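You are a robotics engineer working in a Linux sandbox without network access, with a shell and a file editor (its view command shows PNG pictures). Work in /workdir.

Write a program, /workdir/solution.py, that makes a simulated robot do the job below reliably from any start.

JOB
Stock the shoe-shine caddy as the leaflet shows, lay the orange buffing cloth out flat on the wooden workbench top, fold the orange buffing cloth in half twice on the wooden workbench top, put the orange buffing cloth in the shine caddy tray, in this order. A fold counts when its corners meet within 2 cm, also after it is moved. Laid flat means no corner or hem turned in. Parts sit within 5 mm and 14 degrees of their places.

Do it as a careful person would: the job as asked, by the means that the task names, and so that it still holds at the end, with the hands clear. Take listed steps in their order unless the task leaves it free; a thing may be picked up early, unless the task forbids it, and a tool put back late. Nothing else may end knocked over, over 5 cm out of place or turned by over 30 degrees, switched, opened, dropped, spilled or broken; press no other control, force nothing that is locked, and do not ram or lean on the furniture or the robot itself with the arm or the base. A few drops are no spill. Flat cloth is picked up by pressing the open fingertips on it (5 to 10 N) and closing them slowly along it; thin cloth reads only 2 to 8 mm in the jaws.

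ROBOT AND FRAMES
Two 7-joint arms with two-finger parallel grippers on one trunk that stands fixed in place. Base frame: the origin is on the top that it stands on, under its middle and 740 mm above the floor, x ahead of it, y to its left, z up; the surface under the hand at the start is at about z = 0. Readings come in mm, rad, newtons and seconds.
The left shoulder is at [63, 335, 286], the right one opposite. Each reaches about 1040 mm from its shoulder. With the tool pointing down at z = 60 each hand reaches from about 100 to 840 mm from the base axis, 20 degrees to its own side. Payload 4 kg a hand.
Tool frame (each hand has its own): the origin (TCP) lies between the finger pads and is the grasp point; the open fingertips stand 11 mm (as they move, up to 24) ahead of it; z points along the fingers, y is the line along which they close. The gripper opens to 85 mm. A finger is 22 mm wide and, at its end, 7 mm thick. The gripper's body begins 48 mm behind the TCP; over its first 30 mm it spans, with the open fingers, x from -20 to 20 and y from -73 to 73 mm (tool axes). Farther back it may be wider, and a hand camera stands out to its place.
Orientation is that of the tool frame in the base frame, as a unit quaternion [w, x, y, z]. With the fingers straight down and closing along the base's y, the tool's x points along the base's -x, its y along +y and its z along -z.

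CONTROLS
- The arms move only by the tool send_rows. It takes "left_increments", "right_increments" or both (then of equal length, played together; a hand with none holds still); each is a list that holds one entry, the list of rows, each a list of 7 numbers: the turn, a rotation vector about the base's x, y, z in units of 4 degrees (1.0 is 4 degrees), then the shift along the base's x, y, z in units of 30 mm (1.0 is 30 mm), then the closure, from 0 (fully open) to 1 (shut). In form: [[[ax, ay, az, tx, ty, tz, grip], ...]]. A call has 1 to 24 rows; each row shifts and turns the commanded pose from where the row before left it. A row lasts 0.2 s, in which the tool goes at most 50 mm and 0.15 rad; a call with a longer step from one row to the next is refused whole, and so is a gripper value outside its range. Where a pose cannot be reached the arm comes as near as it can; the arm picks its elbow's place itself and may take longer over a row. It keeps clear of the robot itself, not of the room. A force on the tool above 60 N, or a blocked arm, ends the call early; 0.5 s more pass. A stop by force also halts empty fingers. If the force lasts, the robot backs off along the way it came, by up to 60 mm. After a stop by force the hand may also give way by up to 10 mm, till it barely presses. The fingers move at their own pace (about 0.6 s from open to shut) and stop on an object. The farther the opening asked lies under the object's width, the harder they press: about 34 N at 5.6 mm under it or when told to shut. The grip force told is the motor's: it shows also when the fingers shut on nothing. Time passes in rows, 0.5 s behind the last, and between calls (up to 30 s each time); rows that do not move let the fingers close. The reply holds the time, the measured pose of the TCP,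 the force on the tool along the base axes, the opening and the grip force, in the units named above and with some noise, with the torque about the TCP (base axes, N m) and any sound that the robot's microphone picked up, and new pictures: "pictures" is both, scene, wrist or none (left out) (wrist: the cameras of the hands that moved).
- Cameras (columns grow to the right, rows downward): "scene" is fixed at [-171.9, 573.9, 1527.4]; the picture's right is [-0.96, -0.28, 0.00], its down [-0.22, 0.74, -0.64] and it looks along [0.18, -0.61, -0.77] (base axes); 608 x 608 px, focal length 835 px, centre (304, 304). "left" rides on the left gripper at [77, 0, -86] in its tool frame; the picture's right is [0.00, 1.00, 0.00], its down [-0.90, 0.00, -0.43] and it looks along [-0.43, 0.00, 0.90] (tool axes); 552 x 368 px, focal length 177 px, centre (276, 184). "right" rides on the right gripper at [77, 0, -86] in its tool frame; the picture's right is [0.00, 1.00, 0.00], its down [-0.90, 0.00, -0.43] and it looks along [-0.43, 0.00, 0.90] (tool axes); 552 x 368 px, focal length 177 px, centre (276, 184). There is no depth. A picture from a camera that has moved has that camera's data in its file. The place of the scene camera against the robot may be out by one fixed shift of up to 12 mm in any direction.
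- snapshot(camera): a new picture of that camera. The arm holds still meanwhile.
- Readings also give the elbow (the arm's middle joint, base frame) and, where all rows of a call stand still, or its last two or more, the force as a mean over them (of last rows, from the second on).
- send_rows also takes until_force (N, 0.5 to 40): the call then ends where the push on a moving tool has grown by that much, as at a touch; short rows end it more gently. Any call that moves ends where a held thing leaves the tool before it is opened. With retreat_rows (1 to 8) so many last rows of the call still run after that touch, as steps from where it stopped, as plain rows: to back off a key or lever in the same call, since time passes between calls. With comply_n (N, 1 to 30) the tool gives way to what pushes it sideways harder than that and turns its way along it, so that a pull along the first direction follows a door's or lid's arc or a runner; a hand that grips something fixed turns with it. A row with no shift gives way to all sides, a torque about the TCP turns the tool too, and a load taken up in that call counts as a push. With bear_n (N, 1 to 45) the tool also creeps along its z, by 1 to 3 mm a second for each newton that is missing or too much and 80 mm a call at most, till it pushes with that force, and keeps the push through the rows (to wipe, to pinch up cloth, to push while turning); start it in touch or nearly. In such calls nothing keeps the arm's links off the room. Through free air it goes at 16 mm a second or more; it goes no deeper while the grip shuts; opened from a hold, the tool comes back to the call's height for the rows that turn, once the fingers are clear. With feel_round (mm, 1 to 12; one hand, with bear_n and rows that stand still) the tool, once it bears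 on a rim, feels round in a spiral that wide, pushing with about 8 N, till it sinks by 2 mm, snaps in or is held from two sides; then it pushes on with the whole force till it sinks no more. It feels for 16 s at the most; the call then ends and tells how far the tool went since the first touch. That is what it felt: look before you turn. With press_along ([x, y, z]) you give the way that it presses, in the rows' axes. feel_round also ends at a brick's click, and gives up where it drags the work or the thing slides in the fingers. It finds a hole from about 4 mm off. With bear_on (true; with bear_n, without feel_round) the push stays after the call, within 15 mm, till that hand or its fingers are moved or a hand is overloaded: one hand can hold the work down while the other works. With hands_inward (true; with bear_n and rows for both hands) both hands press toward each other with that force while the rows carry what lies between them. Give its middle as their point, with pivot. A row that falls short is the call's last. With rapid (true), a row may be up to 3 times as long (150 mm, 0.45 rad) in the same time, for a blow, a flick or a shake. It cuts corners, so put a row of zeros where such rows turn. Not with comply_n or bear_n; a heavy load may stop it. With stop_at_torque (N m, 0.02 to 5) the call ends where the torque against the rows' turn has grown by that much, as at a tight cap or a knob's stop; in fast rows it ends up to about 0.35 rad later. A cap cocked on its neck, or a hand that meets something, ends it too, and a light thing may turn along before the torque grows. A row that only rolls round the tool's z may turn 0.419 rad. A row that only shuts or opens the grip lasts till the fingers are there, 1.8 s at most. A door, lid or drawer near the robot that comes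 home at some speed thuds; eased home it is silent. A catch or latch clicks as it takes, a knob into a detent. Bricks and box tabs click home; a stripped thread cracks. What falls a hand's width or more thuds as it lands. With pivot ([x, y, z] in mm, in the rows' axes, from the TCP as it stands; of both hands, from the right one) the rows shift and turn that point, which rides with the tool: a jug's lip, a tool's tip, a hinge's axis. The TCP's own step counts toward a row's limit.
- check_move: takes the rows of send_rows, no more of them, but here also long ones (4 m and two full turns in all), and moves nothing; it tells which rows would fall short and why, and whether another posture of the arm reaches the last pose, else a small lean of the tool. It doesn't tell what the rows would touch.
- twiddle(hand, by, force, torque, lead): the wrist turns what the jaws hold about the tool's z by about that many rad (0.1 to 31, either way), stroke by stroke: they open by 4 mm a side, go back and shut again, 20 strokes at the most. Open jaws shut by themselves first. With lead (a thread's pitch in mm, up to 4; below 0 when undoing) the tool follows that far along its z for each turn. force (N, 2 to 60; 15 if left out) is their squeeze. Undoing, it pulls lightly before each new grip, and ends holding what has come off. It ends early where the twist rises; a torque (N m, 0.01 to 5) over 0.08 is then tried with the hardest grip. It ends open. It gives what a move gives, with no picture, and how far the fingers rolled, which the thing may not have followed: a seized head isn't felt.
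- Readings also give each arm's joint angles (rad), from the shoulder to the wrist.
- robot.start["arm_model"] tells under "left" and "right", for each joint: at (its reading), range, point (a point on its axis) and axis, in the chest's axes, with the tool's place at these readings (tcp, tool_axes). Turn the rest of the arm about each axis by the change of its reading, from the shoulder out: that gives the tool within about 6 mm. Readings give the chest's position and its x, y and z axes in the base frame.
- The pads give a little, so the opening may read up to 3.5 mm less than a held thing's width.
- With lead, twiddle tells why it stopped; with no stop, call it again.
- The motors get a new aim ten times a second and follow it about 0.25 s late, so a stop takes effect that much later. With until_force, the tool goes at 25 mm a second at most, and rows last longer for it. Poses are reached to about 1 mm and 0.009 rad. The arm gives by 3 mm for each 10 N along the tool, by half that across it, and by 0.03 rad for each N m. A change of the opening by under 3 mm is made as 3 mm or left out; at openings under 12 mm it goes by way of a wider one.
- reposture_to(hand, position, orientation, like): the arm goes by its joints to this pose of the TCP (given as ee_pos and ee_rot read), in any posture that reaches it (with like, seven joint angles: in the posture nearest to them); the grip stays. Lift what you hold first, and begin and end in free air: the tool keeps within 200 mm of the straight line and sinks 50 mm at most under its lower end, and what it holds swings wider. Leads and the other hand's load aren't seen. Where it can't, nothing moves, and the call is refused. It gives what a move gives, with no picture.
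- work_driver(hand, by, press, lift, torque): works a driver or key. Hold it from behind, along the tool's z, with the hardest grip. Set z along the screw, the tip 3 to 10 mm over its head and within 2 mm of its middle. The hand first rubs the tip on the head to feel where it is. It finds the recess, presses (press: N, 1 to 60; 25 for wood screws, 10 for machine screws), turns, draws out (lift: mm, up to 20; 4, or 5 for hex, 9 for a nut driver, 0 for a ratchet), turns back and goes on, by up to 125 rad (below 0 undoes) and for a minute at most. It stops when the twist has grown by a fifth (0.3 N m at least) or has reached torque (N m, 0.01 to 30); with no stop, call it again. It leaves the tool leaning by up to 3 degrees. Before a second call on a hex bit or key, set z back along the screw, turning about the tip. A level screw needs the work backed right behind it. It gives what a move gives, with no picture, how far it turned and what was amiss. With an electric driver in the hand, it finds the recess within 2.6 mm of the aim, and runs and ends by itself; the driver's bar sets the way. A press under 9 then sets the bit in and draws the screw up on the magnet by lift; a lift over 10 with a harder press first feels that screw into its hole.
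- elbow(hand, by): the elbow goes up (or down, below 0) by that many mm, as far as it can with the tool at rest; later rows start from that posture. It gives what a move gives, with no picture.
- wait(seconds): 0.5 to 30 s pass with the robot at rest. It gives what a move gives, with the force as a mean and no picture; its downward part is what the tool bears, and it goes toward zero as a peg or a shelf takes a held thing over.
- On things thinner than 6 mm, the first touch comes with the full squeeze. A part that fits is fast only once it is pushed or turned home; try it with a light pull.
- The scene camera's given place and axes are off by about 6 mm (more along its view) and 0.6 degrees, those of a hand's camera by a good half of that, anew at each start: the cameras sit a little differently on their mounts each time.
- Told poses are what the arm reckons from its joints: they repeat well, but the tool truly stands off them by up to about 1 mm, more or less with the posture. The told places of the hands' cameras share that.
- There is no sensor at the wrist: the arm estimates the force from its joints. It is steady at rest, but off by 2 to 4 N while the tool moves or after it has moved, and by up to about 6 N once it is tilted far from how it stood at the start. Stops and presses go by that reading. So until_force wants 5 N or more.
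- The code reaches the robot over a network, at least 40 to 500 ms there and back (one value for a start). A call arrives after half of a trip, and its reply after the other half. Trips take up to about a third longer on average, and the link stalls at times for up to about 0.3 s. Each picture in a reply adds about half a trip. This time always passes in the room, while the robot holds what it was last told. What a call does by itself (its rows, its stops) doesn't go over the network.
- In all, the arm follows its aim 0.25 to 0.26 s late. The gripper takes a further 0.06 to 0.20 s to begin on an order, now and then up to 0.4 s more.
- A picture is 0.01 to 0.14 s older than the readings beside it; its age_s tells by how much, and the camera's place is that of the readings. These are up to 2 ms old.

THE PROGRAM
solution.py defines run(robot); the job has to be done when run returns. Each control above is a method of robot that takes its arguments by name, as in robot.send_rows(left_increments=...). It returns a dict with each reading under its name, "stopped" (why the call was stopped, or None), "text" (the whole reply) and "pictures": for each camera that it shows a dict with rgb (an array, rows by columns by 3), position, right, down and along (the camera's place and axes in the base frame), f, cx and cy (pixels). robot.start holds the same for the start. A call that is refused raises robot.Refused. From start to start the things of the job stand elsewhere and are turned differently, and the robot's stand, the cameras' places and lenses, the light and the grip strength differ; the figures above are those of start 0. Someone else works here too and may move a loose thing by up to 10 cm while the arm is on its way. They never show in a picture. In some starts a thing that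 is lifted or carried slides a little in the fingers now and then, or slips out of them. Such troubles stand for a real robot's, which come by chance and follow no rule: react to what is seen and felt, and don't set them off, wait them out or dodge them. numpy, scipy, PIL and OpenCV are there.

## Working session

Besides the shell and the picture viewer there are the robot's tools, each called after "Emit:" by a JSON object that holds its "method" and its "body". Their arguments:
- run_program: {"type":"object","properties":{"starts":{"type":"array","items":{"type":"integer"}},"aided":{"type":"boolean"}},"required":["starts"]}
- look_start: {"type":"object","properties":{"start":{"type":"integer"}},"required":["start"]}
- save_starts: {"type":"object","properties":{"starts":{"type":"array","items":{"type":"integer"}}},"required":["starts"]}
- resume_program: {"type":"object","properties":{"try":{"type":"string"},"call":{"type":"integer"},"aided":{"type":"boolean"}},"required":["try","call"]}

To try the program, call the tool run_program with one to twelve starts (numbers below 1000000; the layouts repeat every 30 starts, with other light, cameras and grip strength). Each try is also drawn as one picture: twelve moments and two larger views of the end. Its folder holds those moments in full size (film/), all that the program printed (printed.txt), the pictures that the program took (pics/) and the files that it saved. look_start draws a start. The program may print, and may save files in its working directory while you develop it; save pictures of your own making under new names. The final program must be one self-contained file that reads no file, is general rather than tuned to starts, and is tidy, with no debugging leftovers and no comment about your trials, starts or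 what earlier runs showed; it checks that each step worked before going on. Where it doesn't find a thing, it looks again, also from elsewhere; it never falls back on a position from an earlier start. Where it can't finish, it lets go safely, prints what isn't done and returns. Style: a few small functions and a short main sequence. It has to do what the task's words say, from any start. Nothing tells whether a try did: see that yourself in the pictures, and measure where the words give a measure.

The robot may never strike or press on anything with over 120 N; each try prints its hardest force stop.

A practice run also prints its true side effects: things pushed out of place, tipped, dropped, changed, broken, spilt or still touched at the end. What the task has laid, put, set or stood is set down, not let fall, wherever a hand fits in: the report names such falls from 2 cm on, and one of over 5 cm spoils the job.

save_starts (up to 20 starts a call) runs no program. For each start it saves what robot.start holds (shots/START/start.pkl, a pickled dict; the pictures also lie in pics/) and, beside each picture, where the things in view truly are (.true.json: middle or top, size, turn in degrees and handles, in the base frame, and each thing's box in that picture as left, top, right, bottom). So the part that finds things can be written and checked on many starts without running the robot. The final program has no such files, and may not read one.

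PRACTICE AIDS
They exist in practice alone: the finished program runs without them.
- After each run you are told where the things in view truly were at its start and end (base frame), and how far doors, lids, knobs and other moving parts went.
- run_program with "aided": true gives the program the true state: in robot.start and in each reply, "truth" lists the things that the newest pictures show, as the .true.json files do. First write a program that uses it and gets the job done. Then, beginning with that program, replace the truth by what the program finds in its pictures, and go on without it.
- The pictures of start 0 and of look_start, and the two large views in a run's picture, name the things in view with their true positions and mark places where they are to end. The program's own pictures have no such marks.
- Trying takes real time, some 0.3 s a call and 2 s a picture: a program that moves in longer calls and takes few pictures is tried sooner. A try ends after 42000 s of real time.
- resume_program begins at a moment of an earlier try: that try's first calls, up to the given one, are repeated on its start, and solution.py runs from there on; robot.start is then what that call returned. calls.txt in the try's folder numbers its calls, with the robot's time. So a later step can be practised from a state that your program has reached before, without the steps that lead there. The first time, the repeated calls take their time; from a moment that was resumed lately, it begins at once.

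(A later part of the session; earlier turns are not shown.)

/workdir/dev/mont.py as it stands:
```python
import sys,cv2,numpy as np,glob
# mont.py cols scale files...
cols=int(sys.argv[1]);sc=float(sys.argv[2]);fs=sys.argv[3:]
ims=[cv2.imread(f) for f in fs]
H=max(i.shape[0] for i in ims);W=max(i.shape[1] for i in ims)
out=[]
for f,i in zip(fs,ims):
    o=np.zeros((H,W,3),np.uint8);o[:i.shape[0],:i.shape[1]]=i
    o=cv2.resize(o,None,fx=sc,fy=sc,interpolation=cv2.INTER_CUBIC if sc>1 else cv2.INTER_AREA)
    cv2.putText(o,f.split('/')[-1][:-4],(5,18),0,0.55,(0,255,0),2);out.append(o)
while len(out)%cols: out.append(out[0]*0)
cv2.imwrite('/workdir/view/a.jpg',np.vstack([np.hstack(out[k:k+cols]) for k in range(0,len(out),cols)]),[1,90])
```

Emit:
{"method": "run_program", "body": {"starts": [0,1,3], "aided": true}}

```text
start 0: the program crashed; ended at 159 s after 51 calls; force stops 0; side effects: buffing cloth is still touched; picture: runs/011_start0/film.png
truly, at the start (base frame, mm): black polish tin middle [50.0, -776.0, 21.0], turned -118.0 degrees; tan polish tin middle [200.0, -712.0, 24.0], turned -90.0 degrees; leather cream bottle middle [117.0, -712.0, 48.0], turned -90.0 degrees; polish dauber middle [282.0, -753.0, 55.0], turned -126.0 degrees; orange buffing cloth middle [165.0, -146.0, 23.0], its own corners [[127.0, -121.0, 1.0], [72.0, -190.0, 13.0], [191.0, -102.0, 31.0], [194.0, -26.0, 1.0]], 22% lying open; wooden workbench top top [340.0, -340.0, 0.0], turned -90.0 degrees; shine caddy tray top [181.0, -535.0, 18.0], turned -90.0 degrees; shining board middle [145.0, -590.0, 6.0], turned -90.0 degrees; blue work t-shirt middle [482.0, 143.0, 44.0], its own corners (two of the hem, then the upper outer ends) [[388.0, 135.0,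 4.0], [492.0, 161.0, 2.0], [401.0, 14.0, 12.0], [413.0, 202.0, 1.0]], the middle of its top edge [592.0, 111.0, 4.0], 12% lying open; wooden shine caddy middle [145.0, -535.0, 28.0], turned -90.0 degrees; caddy leaflet middle [479.0, -377.0, 133.0], turned -105.0 degrees
truly, at the end (base frame, mm): black polish tin middle [50.0, -776.0, 21.0], turned -118.0 degrees; tan polish tin middle [200.0, -712.0, 24.0], turned -90.0 degrees; leather cream bottle middle [117.0, -712.0, 48.0], turned -90.0 degrees; polish dauber middle [282.0, -753.0, 55.0], turned -126.0 degrees; orange buffing cloth middle [319.0, 140.0, 130.0], its own corners [[286.0, 90.0, 51.0], [369.0, 79.0, 20.0], [311.0, 222.0, 72.0], [328.0, 144.0, 280.0]], 14% lying open; blue work t-shirt middle [482.0, 142.0, 43.0], its own corners (two of the hem, then the upper outer ends) [[388.0, 135.0, 4.0], [492.0, 161.0, 2.0], [409.0, 0.0, 10.0], [413.0, 202.0, 1.0]], the middle of its top edge [592.0, 111.0, 4.0], 12% lying open
-26, 1]] open 0.22 top 74.0 area 0.24
  ! 89.4 left hand out of reach, approached as far as the arm can: row 8 (row 8: the arm would meet the other arm; short by 1.0 mm and 0.07 rad)
  ! 94.8 left hand out of reach, approached as far as the arm can: row 12 (row 12: the arm would meet the other arm; short by 10.0 mm and 0.0 rad)
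  ! 94.8 the right upper arm leant on something, up to 4 N
  ! 94.8 stopped in row 12 (left hand): the force on the tool changed by as much as was asked; the commanded pose now lies on the row's line, as far along as the tool got
 square [252, -72] 45 span 345.62352025995074
a3 t 123.8 own [[173, -101, 1], [203, 157, 4], [279, -29, 1], [477, -45, 1]] open 0.5 top 30.0 area 0.58
  ! 158.9 right hand out of reach, approached as far as the arm can: row 24 (row 24: the arm would meet the other arm; short by 3.0 mm and 0.052 rad)
Traceback (most recent call last):
  File "solution.py", line 612, in run
    flatten(spy, hands, bench, 'a', spy.T['orange buffing cloth']['centre'])
    ~~~~~~~^^^^^^^^^^^^^^^^^^^^^^^^^^^^^^^^^^^^^^^^^^^^^^^^^^^^^^^^^^^^^^^^^
  File "solution.py", line 604, in flatten
    print(' square', r0(square.origin[:2]), round(np.degrees(square.yaw)), 'span', spread(poses, square)); at = square.origin
                                                                                   ~~~~~~^^^^^^^^^^^^^^^
  File "solution.py", line 537, in spread
    move({hand: (at_height(hand.pos, 330), hand.rot) for hand in held}, at(300, 310))
    ~~~~^^^^^^^^^^^^^^^^^^^^^^^^^^^^^^^^^^^^^^^^^^^^^^^^^^^^^^^^^^^^^^^^^^^^^^^^^^^^^
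  File "solution.py", line 293, in move
    return send({hand: path[1:] for hand, path in paths.items()},
  File "solution.py", line 272, in send
    reply = hands[0].robot.send_rows(**rows, **options)
  File "solution.py", line 556, in <lambda>
    return lambda **k: s.note(getattr(s.r, name)(**k))
                              ~~~~~~~~~~~~~~~~~~^^^^^
Refused: row 1 steps farther than a row can; nothing moved

start 1: the program ran to its end; ended at 292 s after 100 calls; force stops 0; side effects: none; picture: runs/011_start1/film.png
truly, at the start (base frame, mm): black polish tin middle [8.0, -728.0, 24.0], turned -45.0 degrees; tan polish tin middle [93.0, -728.0, 24.0], turned 13.0 degrees; leather cream bottle middle [110.0, -807.0, 36.0], turned 30.0 degrees; polish dauber middle [343.0, -722.0, 13.0], turned 95.0 degrees; orange buffing cloth middle [244.0, -180.0, 19.0], its own corners [[196.0, -141.0, 1.0], [143.0, -215.0, 11.0], [290.0, -169.0, 1.0], [268.0, -67.0, 2.0]], 23% lying open; wooden workbench top top [340.0, -340.0, 0.0], turned -90.0 degrees; shine caddy tray top [181.0, -535.0, 18.0], turned -90.0 degrees; caddy leaflet middle [500.0, -375.0, 133.0], turned -94.0 degrees; blue work t-shirt middle [482.0, 143.0, 44.0], its own corners (two of the hem, then the upper outer ends) [[388.0, 135.0, 4.0], [492.0, 162.0, 2.0], [401.0, 14.0, 12.0], [413.0, 202.0, 1.0]], the middle of its top edge [592.0, 111.0, 4.0], 12% lying open; wooden shine caddy middle [145.0, -535.0, 28.0], turned -90.0 degrees; shining board middle [145.0, -590.0, 6.0], turned -90.0 degrees
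truly, at the end (base frame, mm): black polish tin middle [8.0, -728.0, 24.0], turned -45.0 degrees; tan polish tin middle [93.0, -728.0, 24.0], turned 13.0 degrees; leather cream bottle middle [110.0, -807.0, 36.0], turned 30.0 degrees; polish dauber middle [343.0, -722.0, 13.0], turned 95.0 degrees; orange buffing cloth middle [303.0, -12.0, 13.0], its own corners [[344.0, -130.0, 2.0], [360.0, 15.0, 14.0], [171.0, 98.0, 2.0], [259.0, -71.0, 28.0]], 29% lying open; shine caddy tray top [181.0, -535.0, 18.0], turned -90.0 degrees; blue work t-shirt middle [482.0, 143.0, 44.0], its own corners (two of the hem, then the upper outer ends) [[388.0, 135.0, 3.0], [492.0, 162.0, 2.0], [403.0, 12.0, 12.0], [413.0, 202.0, 1.0]], the middle of its top edge [592.0, 111.0, 4.0], 12% lying open
a0 t 18.4 own [[196, -141, 1], [143, -215, 11], [290, -169, 1], [268, -67, 2]] open 0.23 top 70.0 area 0.26
  ! 46.2 stopped in row 9 (right hand): the force on the tool changed by as much as was asked; the commanded pose now lies on the row's line, as far along as the tool got
 square [236, -56] 60 span 276.5216805839864
a1 t 69.3 own [[188, -93, 2], [133, 133, 11], [297, -90, 1], [450, -18, 1]] open 0.41 top 32.0 area 0.49
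 square [220, 24] 285 span 0.0
a2 t 120.3 own [[371, 138, 1], [232, 217, 1], [387, -12, 1], [397, -80, 1]] open 0.37 top 41.0 area 0.42
  ! 140.8 left hand out of reach, approached as far as the arm can: row 17 (row 17: the arm would meet the other arm; short by 32.0 mm and 0.035 rad)
  ! 142.2 stopped in row 2 (right hand): the force on the tool changed by as much as was asked; the commanded pose now lies on the row's line, as far along as the tool got
  ! 143.2 left hand out of reach, approached as far as the arm can: row 2 (row 2: the arm would meet the other arm; short by 17.0 mm and 0.017 rad)
 square [252, -72] 45 span 282.6139289777955
a3 t 154.6 own [[91, -148, 1], [-7, -89, 1], [232, -242, 1], [281, -300, 1]] open 0.39 top 37.0 area 0.47
  ! 179.3 stopped in row 3 (right hand): the force on the tool changed by as much as was asked; the commanded pose now lies on the row's line, as far along as the tool got
 square [236, -56] 60 span 281.7417418450093
a4 t 202.3 own [[157, 0, 1], [87, 53, 6], [205, -144, 1], [437, -18, 1]] open 0.55 top 31.0 area 0.65
  ! 236.6 right hand out of reach, approached as far as the arm can: row 9 (row 9: the arm would meet the other arm; short by 3.0 mm and 0.052 rad)
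  ! 237.4 right hand out of reach, approached as far as the arm can: row 1 (row 1: the arm would meet the other arm; short by 7.0 mm and 0.122 rad)
  ! 239.9 right hand out of reach, approached as far as the arm can: row 1 (row 1: the arm would meet the other arm; short by 13.0 mm and 0.0 rad)
 square [220, 24] 285 span 0.0
a5 t 250.5 own [[286, 53, 1], [363, 4, 5], [262, 173, 3], [234, 120, 4]] open 0.24 top 57.0 area 0.27
  ! 280.9 stopped in row 2 (left hand): the force on the tool changed by as much as was asked; the commanded pose now lies on the row's line, as far along as the tool got
 square [236, -56] 60 span 156.72025073726994

start 3: the program ran to its end; ended at 301 s after 96 calls; force stops 0; side effects: work tee was pushed out of place; picture: runs/011_start3/film.png
truly, at the start (base frame, mm): black polish tin middle [13.0, -775.0, 21.0], turned -149.0 degrees; tan polish tin middle [138.0, -784.0, 19.0], turned -27.0 degrees; leather cream bottle middle [117.0, -712.0, 48.0], turned -90.0 degrees; polish dauber middle [232.0, -752.0, 55.0], turned 76.0 degrees; orange buffing cloth middle [254.0, -198.0, 18.0], its own corners [[209.0, -168.0, 1.0], [153.0, -216.0, 11.0], [315.0, -170.0, 1.0], [297.0, -103.0, 2.0]], 22% lying open; wooden workbench top top [340.0, -340.0, 0.0], turned -90.0 degrees; shine caddy tray top [181.0, -535.0, 18.0], turned -90.0 degrees; caddy leaflet middle [442.0, -398.0, 133.0], turned -90.0 degrees; blue work t-shirt middle [482.0, 143.0, 44.0], its own corners (two of the hem, then the upper outer ends) [[388.0, 135.0, 4.0], [492.0, 161.0, 2.0], [401.0, 14.0, 12.0], [413.0, 202.0, 1.0]], the middle of its top edge [592.0, 111.0, 4.0], 12% lying open; wooden shine caddy middle [145.0, -535.0, 28.0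], turned -90.0 degrees; shining board middle [145.0, -590.0, 6.0], turned -90.0 degrees
truly, at the end (base frame, mm): black polish tin middle [13.0, -775.0, 21.0], turned -149.0 degrees; tan polish tin middle [138.0, -784.0, 19.0], turned -27.0 degrees; leather cream bottle middle [117.0, -712.0, 48.0], turned -90.0 degrees; polish dauber middle [232.0, -752.0, 55.0], turned 76.0 degrees; orange buffing cloth middle [238.0, -68.0, 16.0], its own corners [[214.0, -137.0, 5.0], [165.0, -151.0, 7.0], [381.0, -126.0, 40.0], [248.0, 105.0, 26.0]], 44% lying open; wooden workbench top top [340.0, -340.0, 0.0], turned -90.0 degrees; shine caddy tray top [181.0, -535.0, 18.0], turned -90.0 degrees; blue work t-shirt middle [373.0, 71.0, 21.0], its own corners (two of the hem, then the upper outer ends) [[352.0, 150.0, 2.0], [434.0, 121.0, 1.0], [282.0, -227.0, 6.0], [413.0, 205.0, 1.0]], the middle of its top edge [367.0, 6.0, 2.0], 27% lying open; caddy leaflet middle [442.0, -398.0, 133.0], turned -90.0 degrees; wooden shine caddy middle [145.0, -535.0, 28.0], turned -90.0 degrees
 can: row 1 (row 1: joint 6 at its end (1 is at the shoulder); short by 18.0 mm and 0.017 rad)
  ! 112.0 left hand out of reach, approached as far as the arm can: row 2 (row 2: joint 6 at its end (1 is at the shoulder); short by 12.0 mm and 0.035 rad)
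 square [204, -72] 75 span 263.3782656414582
a2 t 127.1 own [[-12, -156, 2], [139, -154, 1], [215, -169, 37], [244, -267, 1]] open 0.41 top 38.0 area 0.47
  ! 154.7 stopped in row 6 (left hand): the force on the tool changed by as much as was asked; the commanded pose now lies on the row's line, as far along as the tool got
 square [220, -56] 60 span 263.73740934471806
a3 t 179.5 own [[164, 155, 1], [320, -27, 1], [286, -33, 17], [191, -146, 12]] open 0.55 top 35.0 area 0.65
  ! 204.4 stopped in row 2 (right hand): the force on the tool changed by as much as was asked; the commanded pose now lies on the row's line, as far along as the tool got
  ! 215.2 left hand out of reach, approached as far as the arm can: row 5 (row 5: the arm would meet the other arm; short by 32.0 mm and 0.0 rad)
 square [236, -40] 330 span 231.40551804875977
a4 t 227.6 own [[171, -12, 1], [319, 32, 36], [326, -68, 3], [286, -222, 10]] open 0.52 top 62.0 area 0.64
  ! 251.2 left hand out of reach, approached as far as the arm can: row 13 (row 13: joint 6 at its end (1 is at the shoulder); short by 40.0 mm and 0.0 rad)
  ! 252.8 left hand out of reach, approached as far as the arm can: row 2 (row 2: joint 6 at its end (1 is at the shoulder); short by 8.0 mm and 0.0 rad)
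  ! 252.8 stopped in row 3 (left hand): the force on the tool changed by as much as was asked; the commanded pose now lies on the row's line, as far along as the tool got
  ! 255.3 left hand out of reach, approached as far as the arm can: row 1 (row 1: joint 6 at its end (1 is at the shoulder); short by 26.0 mm and 0.0 rad)
  ! 258.1 left hand out of reach, approached as far as the arm can: row 2 (row 2: joint 6 at its end (1 is at the shoulder); short by 13.0 mm and 0.035 rad)
 square [204, -72] 75 span 244.53554638014944
a5 t 267.0 own [[58, -184, 1], [223, -87, 1], [234, -253, 1], [184, -180, 1]] open 0.3 top 52.0 area 0.35
  ! 292.2 right hand out of reach, approached as far as the arm can: row 1 (row 1: joint 6 at its end (1 is at the shoulder); short by 9.0 mm and 0.017 rad)
  ! 301.2 left hand out of reach, approached as far as the arm can: row 5 (row 5: the arm would meet the other arm; short by 14.0 mm and 0.0 rad)
 square [236, -40] 285 span 153.54344235975353
```

```bash
cd /workdir; python3 dev/mont.py 6 0.75 runs/011_start1/top_a*.png runs/011_start3/top_a*.png runs/011_start0/top_a*.png
```

```text
(no output)
```

View /workdir/view/a.jpg

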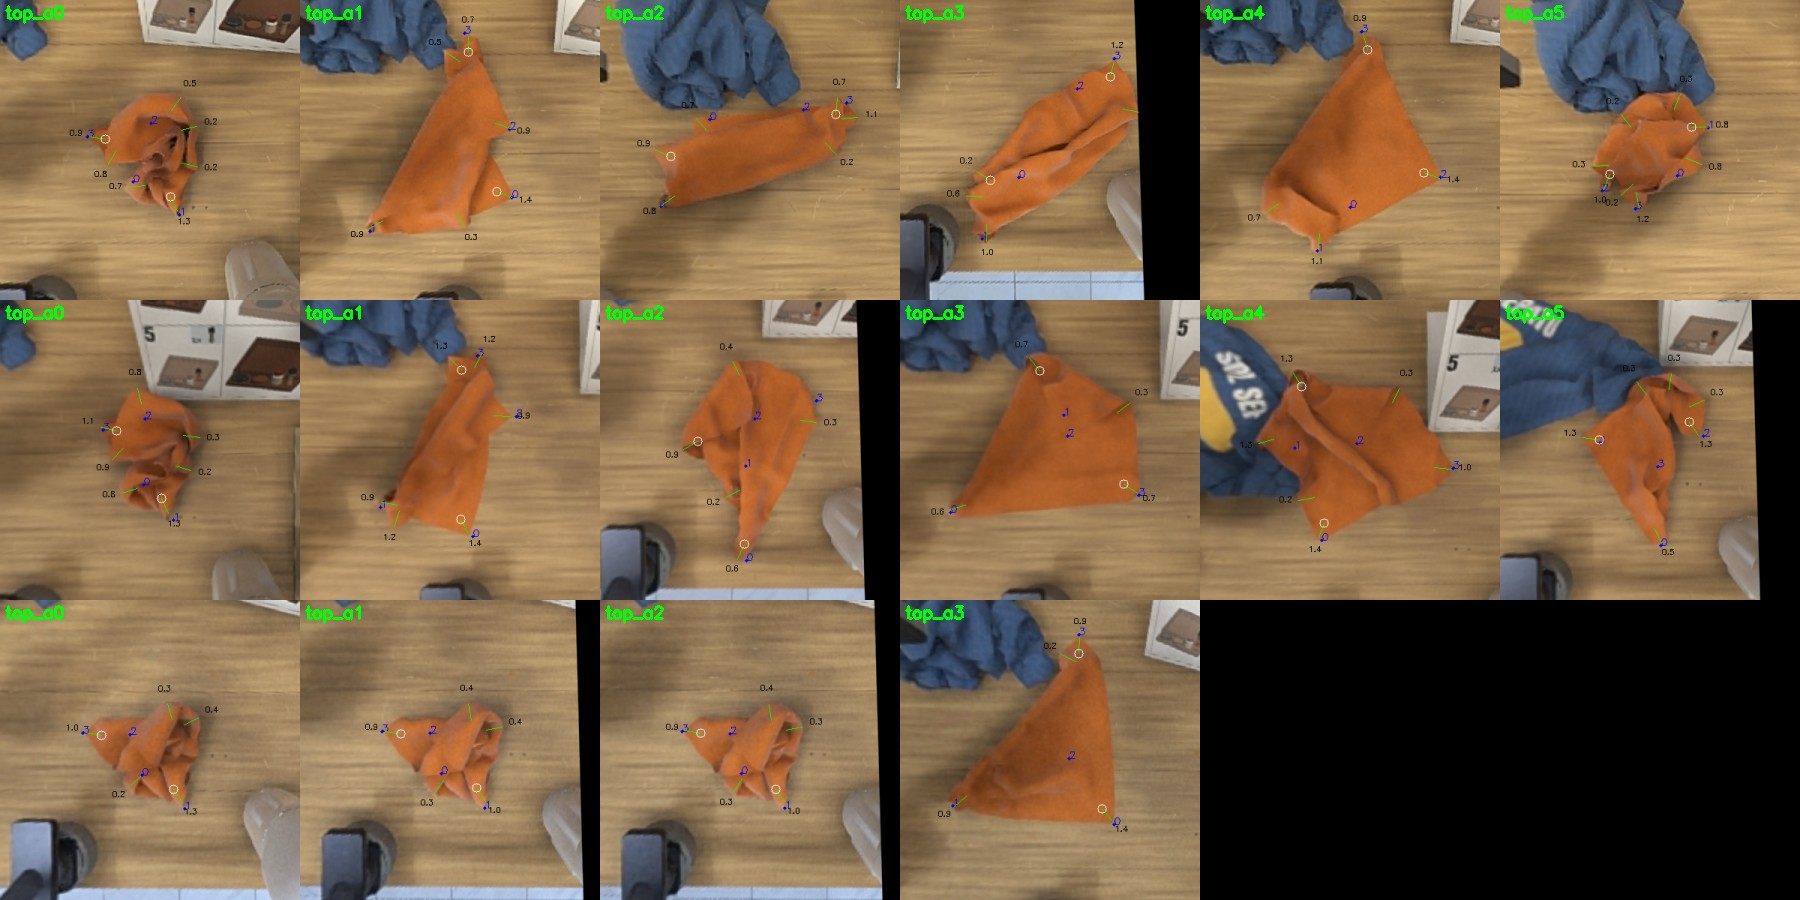

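```bash
cd /workdir && cut -c1-170 runs/011_start0/printed.txt | head -12; cut -c1-170 runs/011_start3/printed.txt | head -10; sed -n 7,34p runs/011_start0/calls.txt | tr '\n' '|'; python3 dev/mont.py 4 0.62 $(ls runs/011_start1/film/*.png | head -12)
```

```text
a0 t 16.8 own [[127, -121, 1], [72, -190, 13], [191, -102, 31], [194, -26, 1]] open 0.22 top 74.0 area 0.24
  ! 26.0 right hand out of reach, approached as far as the arm can: row 11 (row 11: the arm would meet the other arm; short by 40.0 mm and 0.035 rad)
 square [252, -72] 45 span None
a1 t 39.6 own [[127, -121, 1], [72, -190, 13], [191, -102, 31], [194, -26, 1]] open 0.22 top 74.0 area 0.24
  ! 48.8 right hand out of reach, approached as far as the arm can: row 11 (row 11: the arm would meet the other arm; short by 40.0 mm and 0.035 rad)
 square [252, -72] 45 span None
a2 t 62.8 own [[127, -121, 1], [72, -190, 13], [191, -102, 31], [194, -26, 1]] open 0.22 top 74.0 area 0.24
  ! 89.4 left hand out of reach, approached as far as the arm can: row 8 (row 8: the arm would meet the other arm; short by 1.0 mm and 0.07 rad)
  ! 94.8 left hand out of reach, approached as far as the arm can: row 12 (row 12: the arm would meet the other arm; short by 10.0 mm and 0.0 rad)
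  ! 94.8 the right upper arm leant on something, up to 4 N
  ! 94.8 stopped in row 12 (left hand): the force on the tool changed by as much as was asked; the commanded pose now lies on the row's line, as far along as the tool got
 square [252, -72] 45 span 345.62352025995074
a0 t 18.0 own [[209, -168, 1], [153, -216, 11], [315, -170, 1], [297, -103, 2]] open 0.22 top 59.0 area 0.26
  ! 48.3 stopped in row 8 (left hand): the force on the tool changed by as much as was asked; the commanded pose now lies on the row's line, as far along as the tool got
 square [220, -56] 60 span 245.88699847352186
a1 t 79.6 own [[117, -10, 1], [163, 138, 8], [309, -79, 4], [406, -17, 1]] open 0.35 top 50.0 area 0.4
  ! 104.7 left hand out of reach, approached as far as the arm can: row 15 (row 15: joint 6 at its end (1 is at the shoulder); short by 21.0 mm and 0.017 rad)
  ! 106.1 left hand out of reach, approached as far as the arm can: row 2 (row 2: joint 6 at its end (1 is at the shoulder); short by 9.0 mm and 0.0 rad)
  ! 109.1 left hand out of reach, approached as far as the arm can: row 1 (row 1: joint 6 at its end (1 is at the shoulder); short by 18.0 mm and 0.017 rad)
  ! 112.0 left hand out of reach, approached as far as the arm can: row 2 (row 2: joint 6 at its end (1 is at the shoulder); short by 12.0 mm and 0.035 rad)
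 square [204, -72] 75 span 263.3782656414582
a2 t 127.1 own [[-12, -156, 2], [139, -154, 1], [215, -169, 37], [244, -267, 1]] open 0.41 top 38.0 area 0.47
7 16.8 s send_rows|8 17.1 s snapshot|9 26.0 s send_rows|10 27.3 s send_rows|11 29.1 s send_rows|12 30.2 s send_rows|13 35.0 s reposture_to|14 38.3 s reposture_to|15 39.6 s send_rows|16 39.8 s snapshot|17 48.8 s send_rows|18 50.2 s send_rows|19 51.9 s send_rows|20 53.2 s send_rows|21 58.5 s reposture_to|22 61.4 s reposture_to|23 62.8 s send_rows|24 63.0 s snapshot|25 72.8 s send_rows|26 74.2 s send_rows|27 75.6 s send_rows|28 84.7 s send_rows|29 86.3 s send_rows|30 89.4 s send_rows|31 94.8 s send_rows|32 100.8 s send_rows|33 103.5 s send_rows|34 105.0 s send_rows|
```

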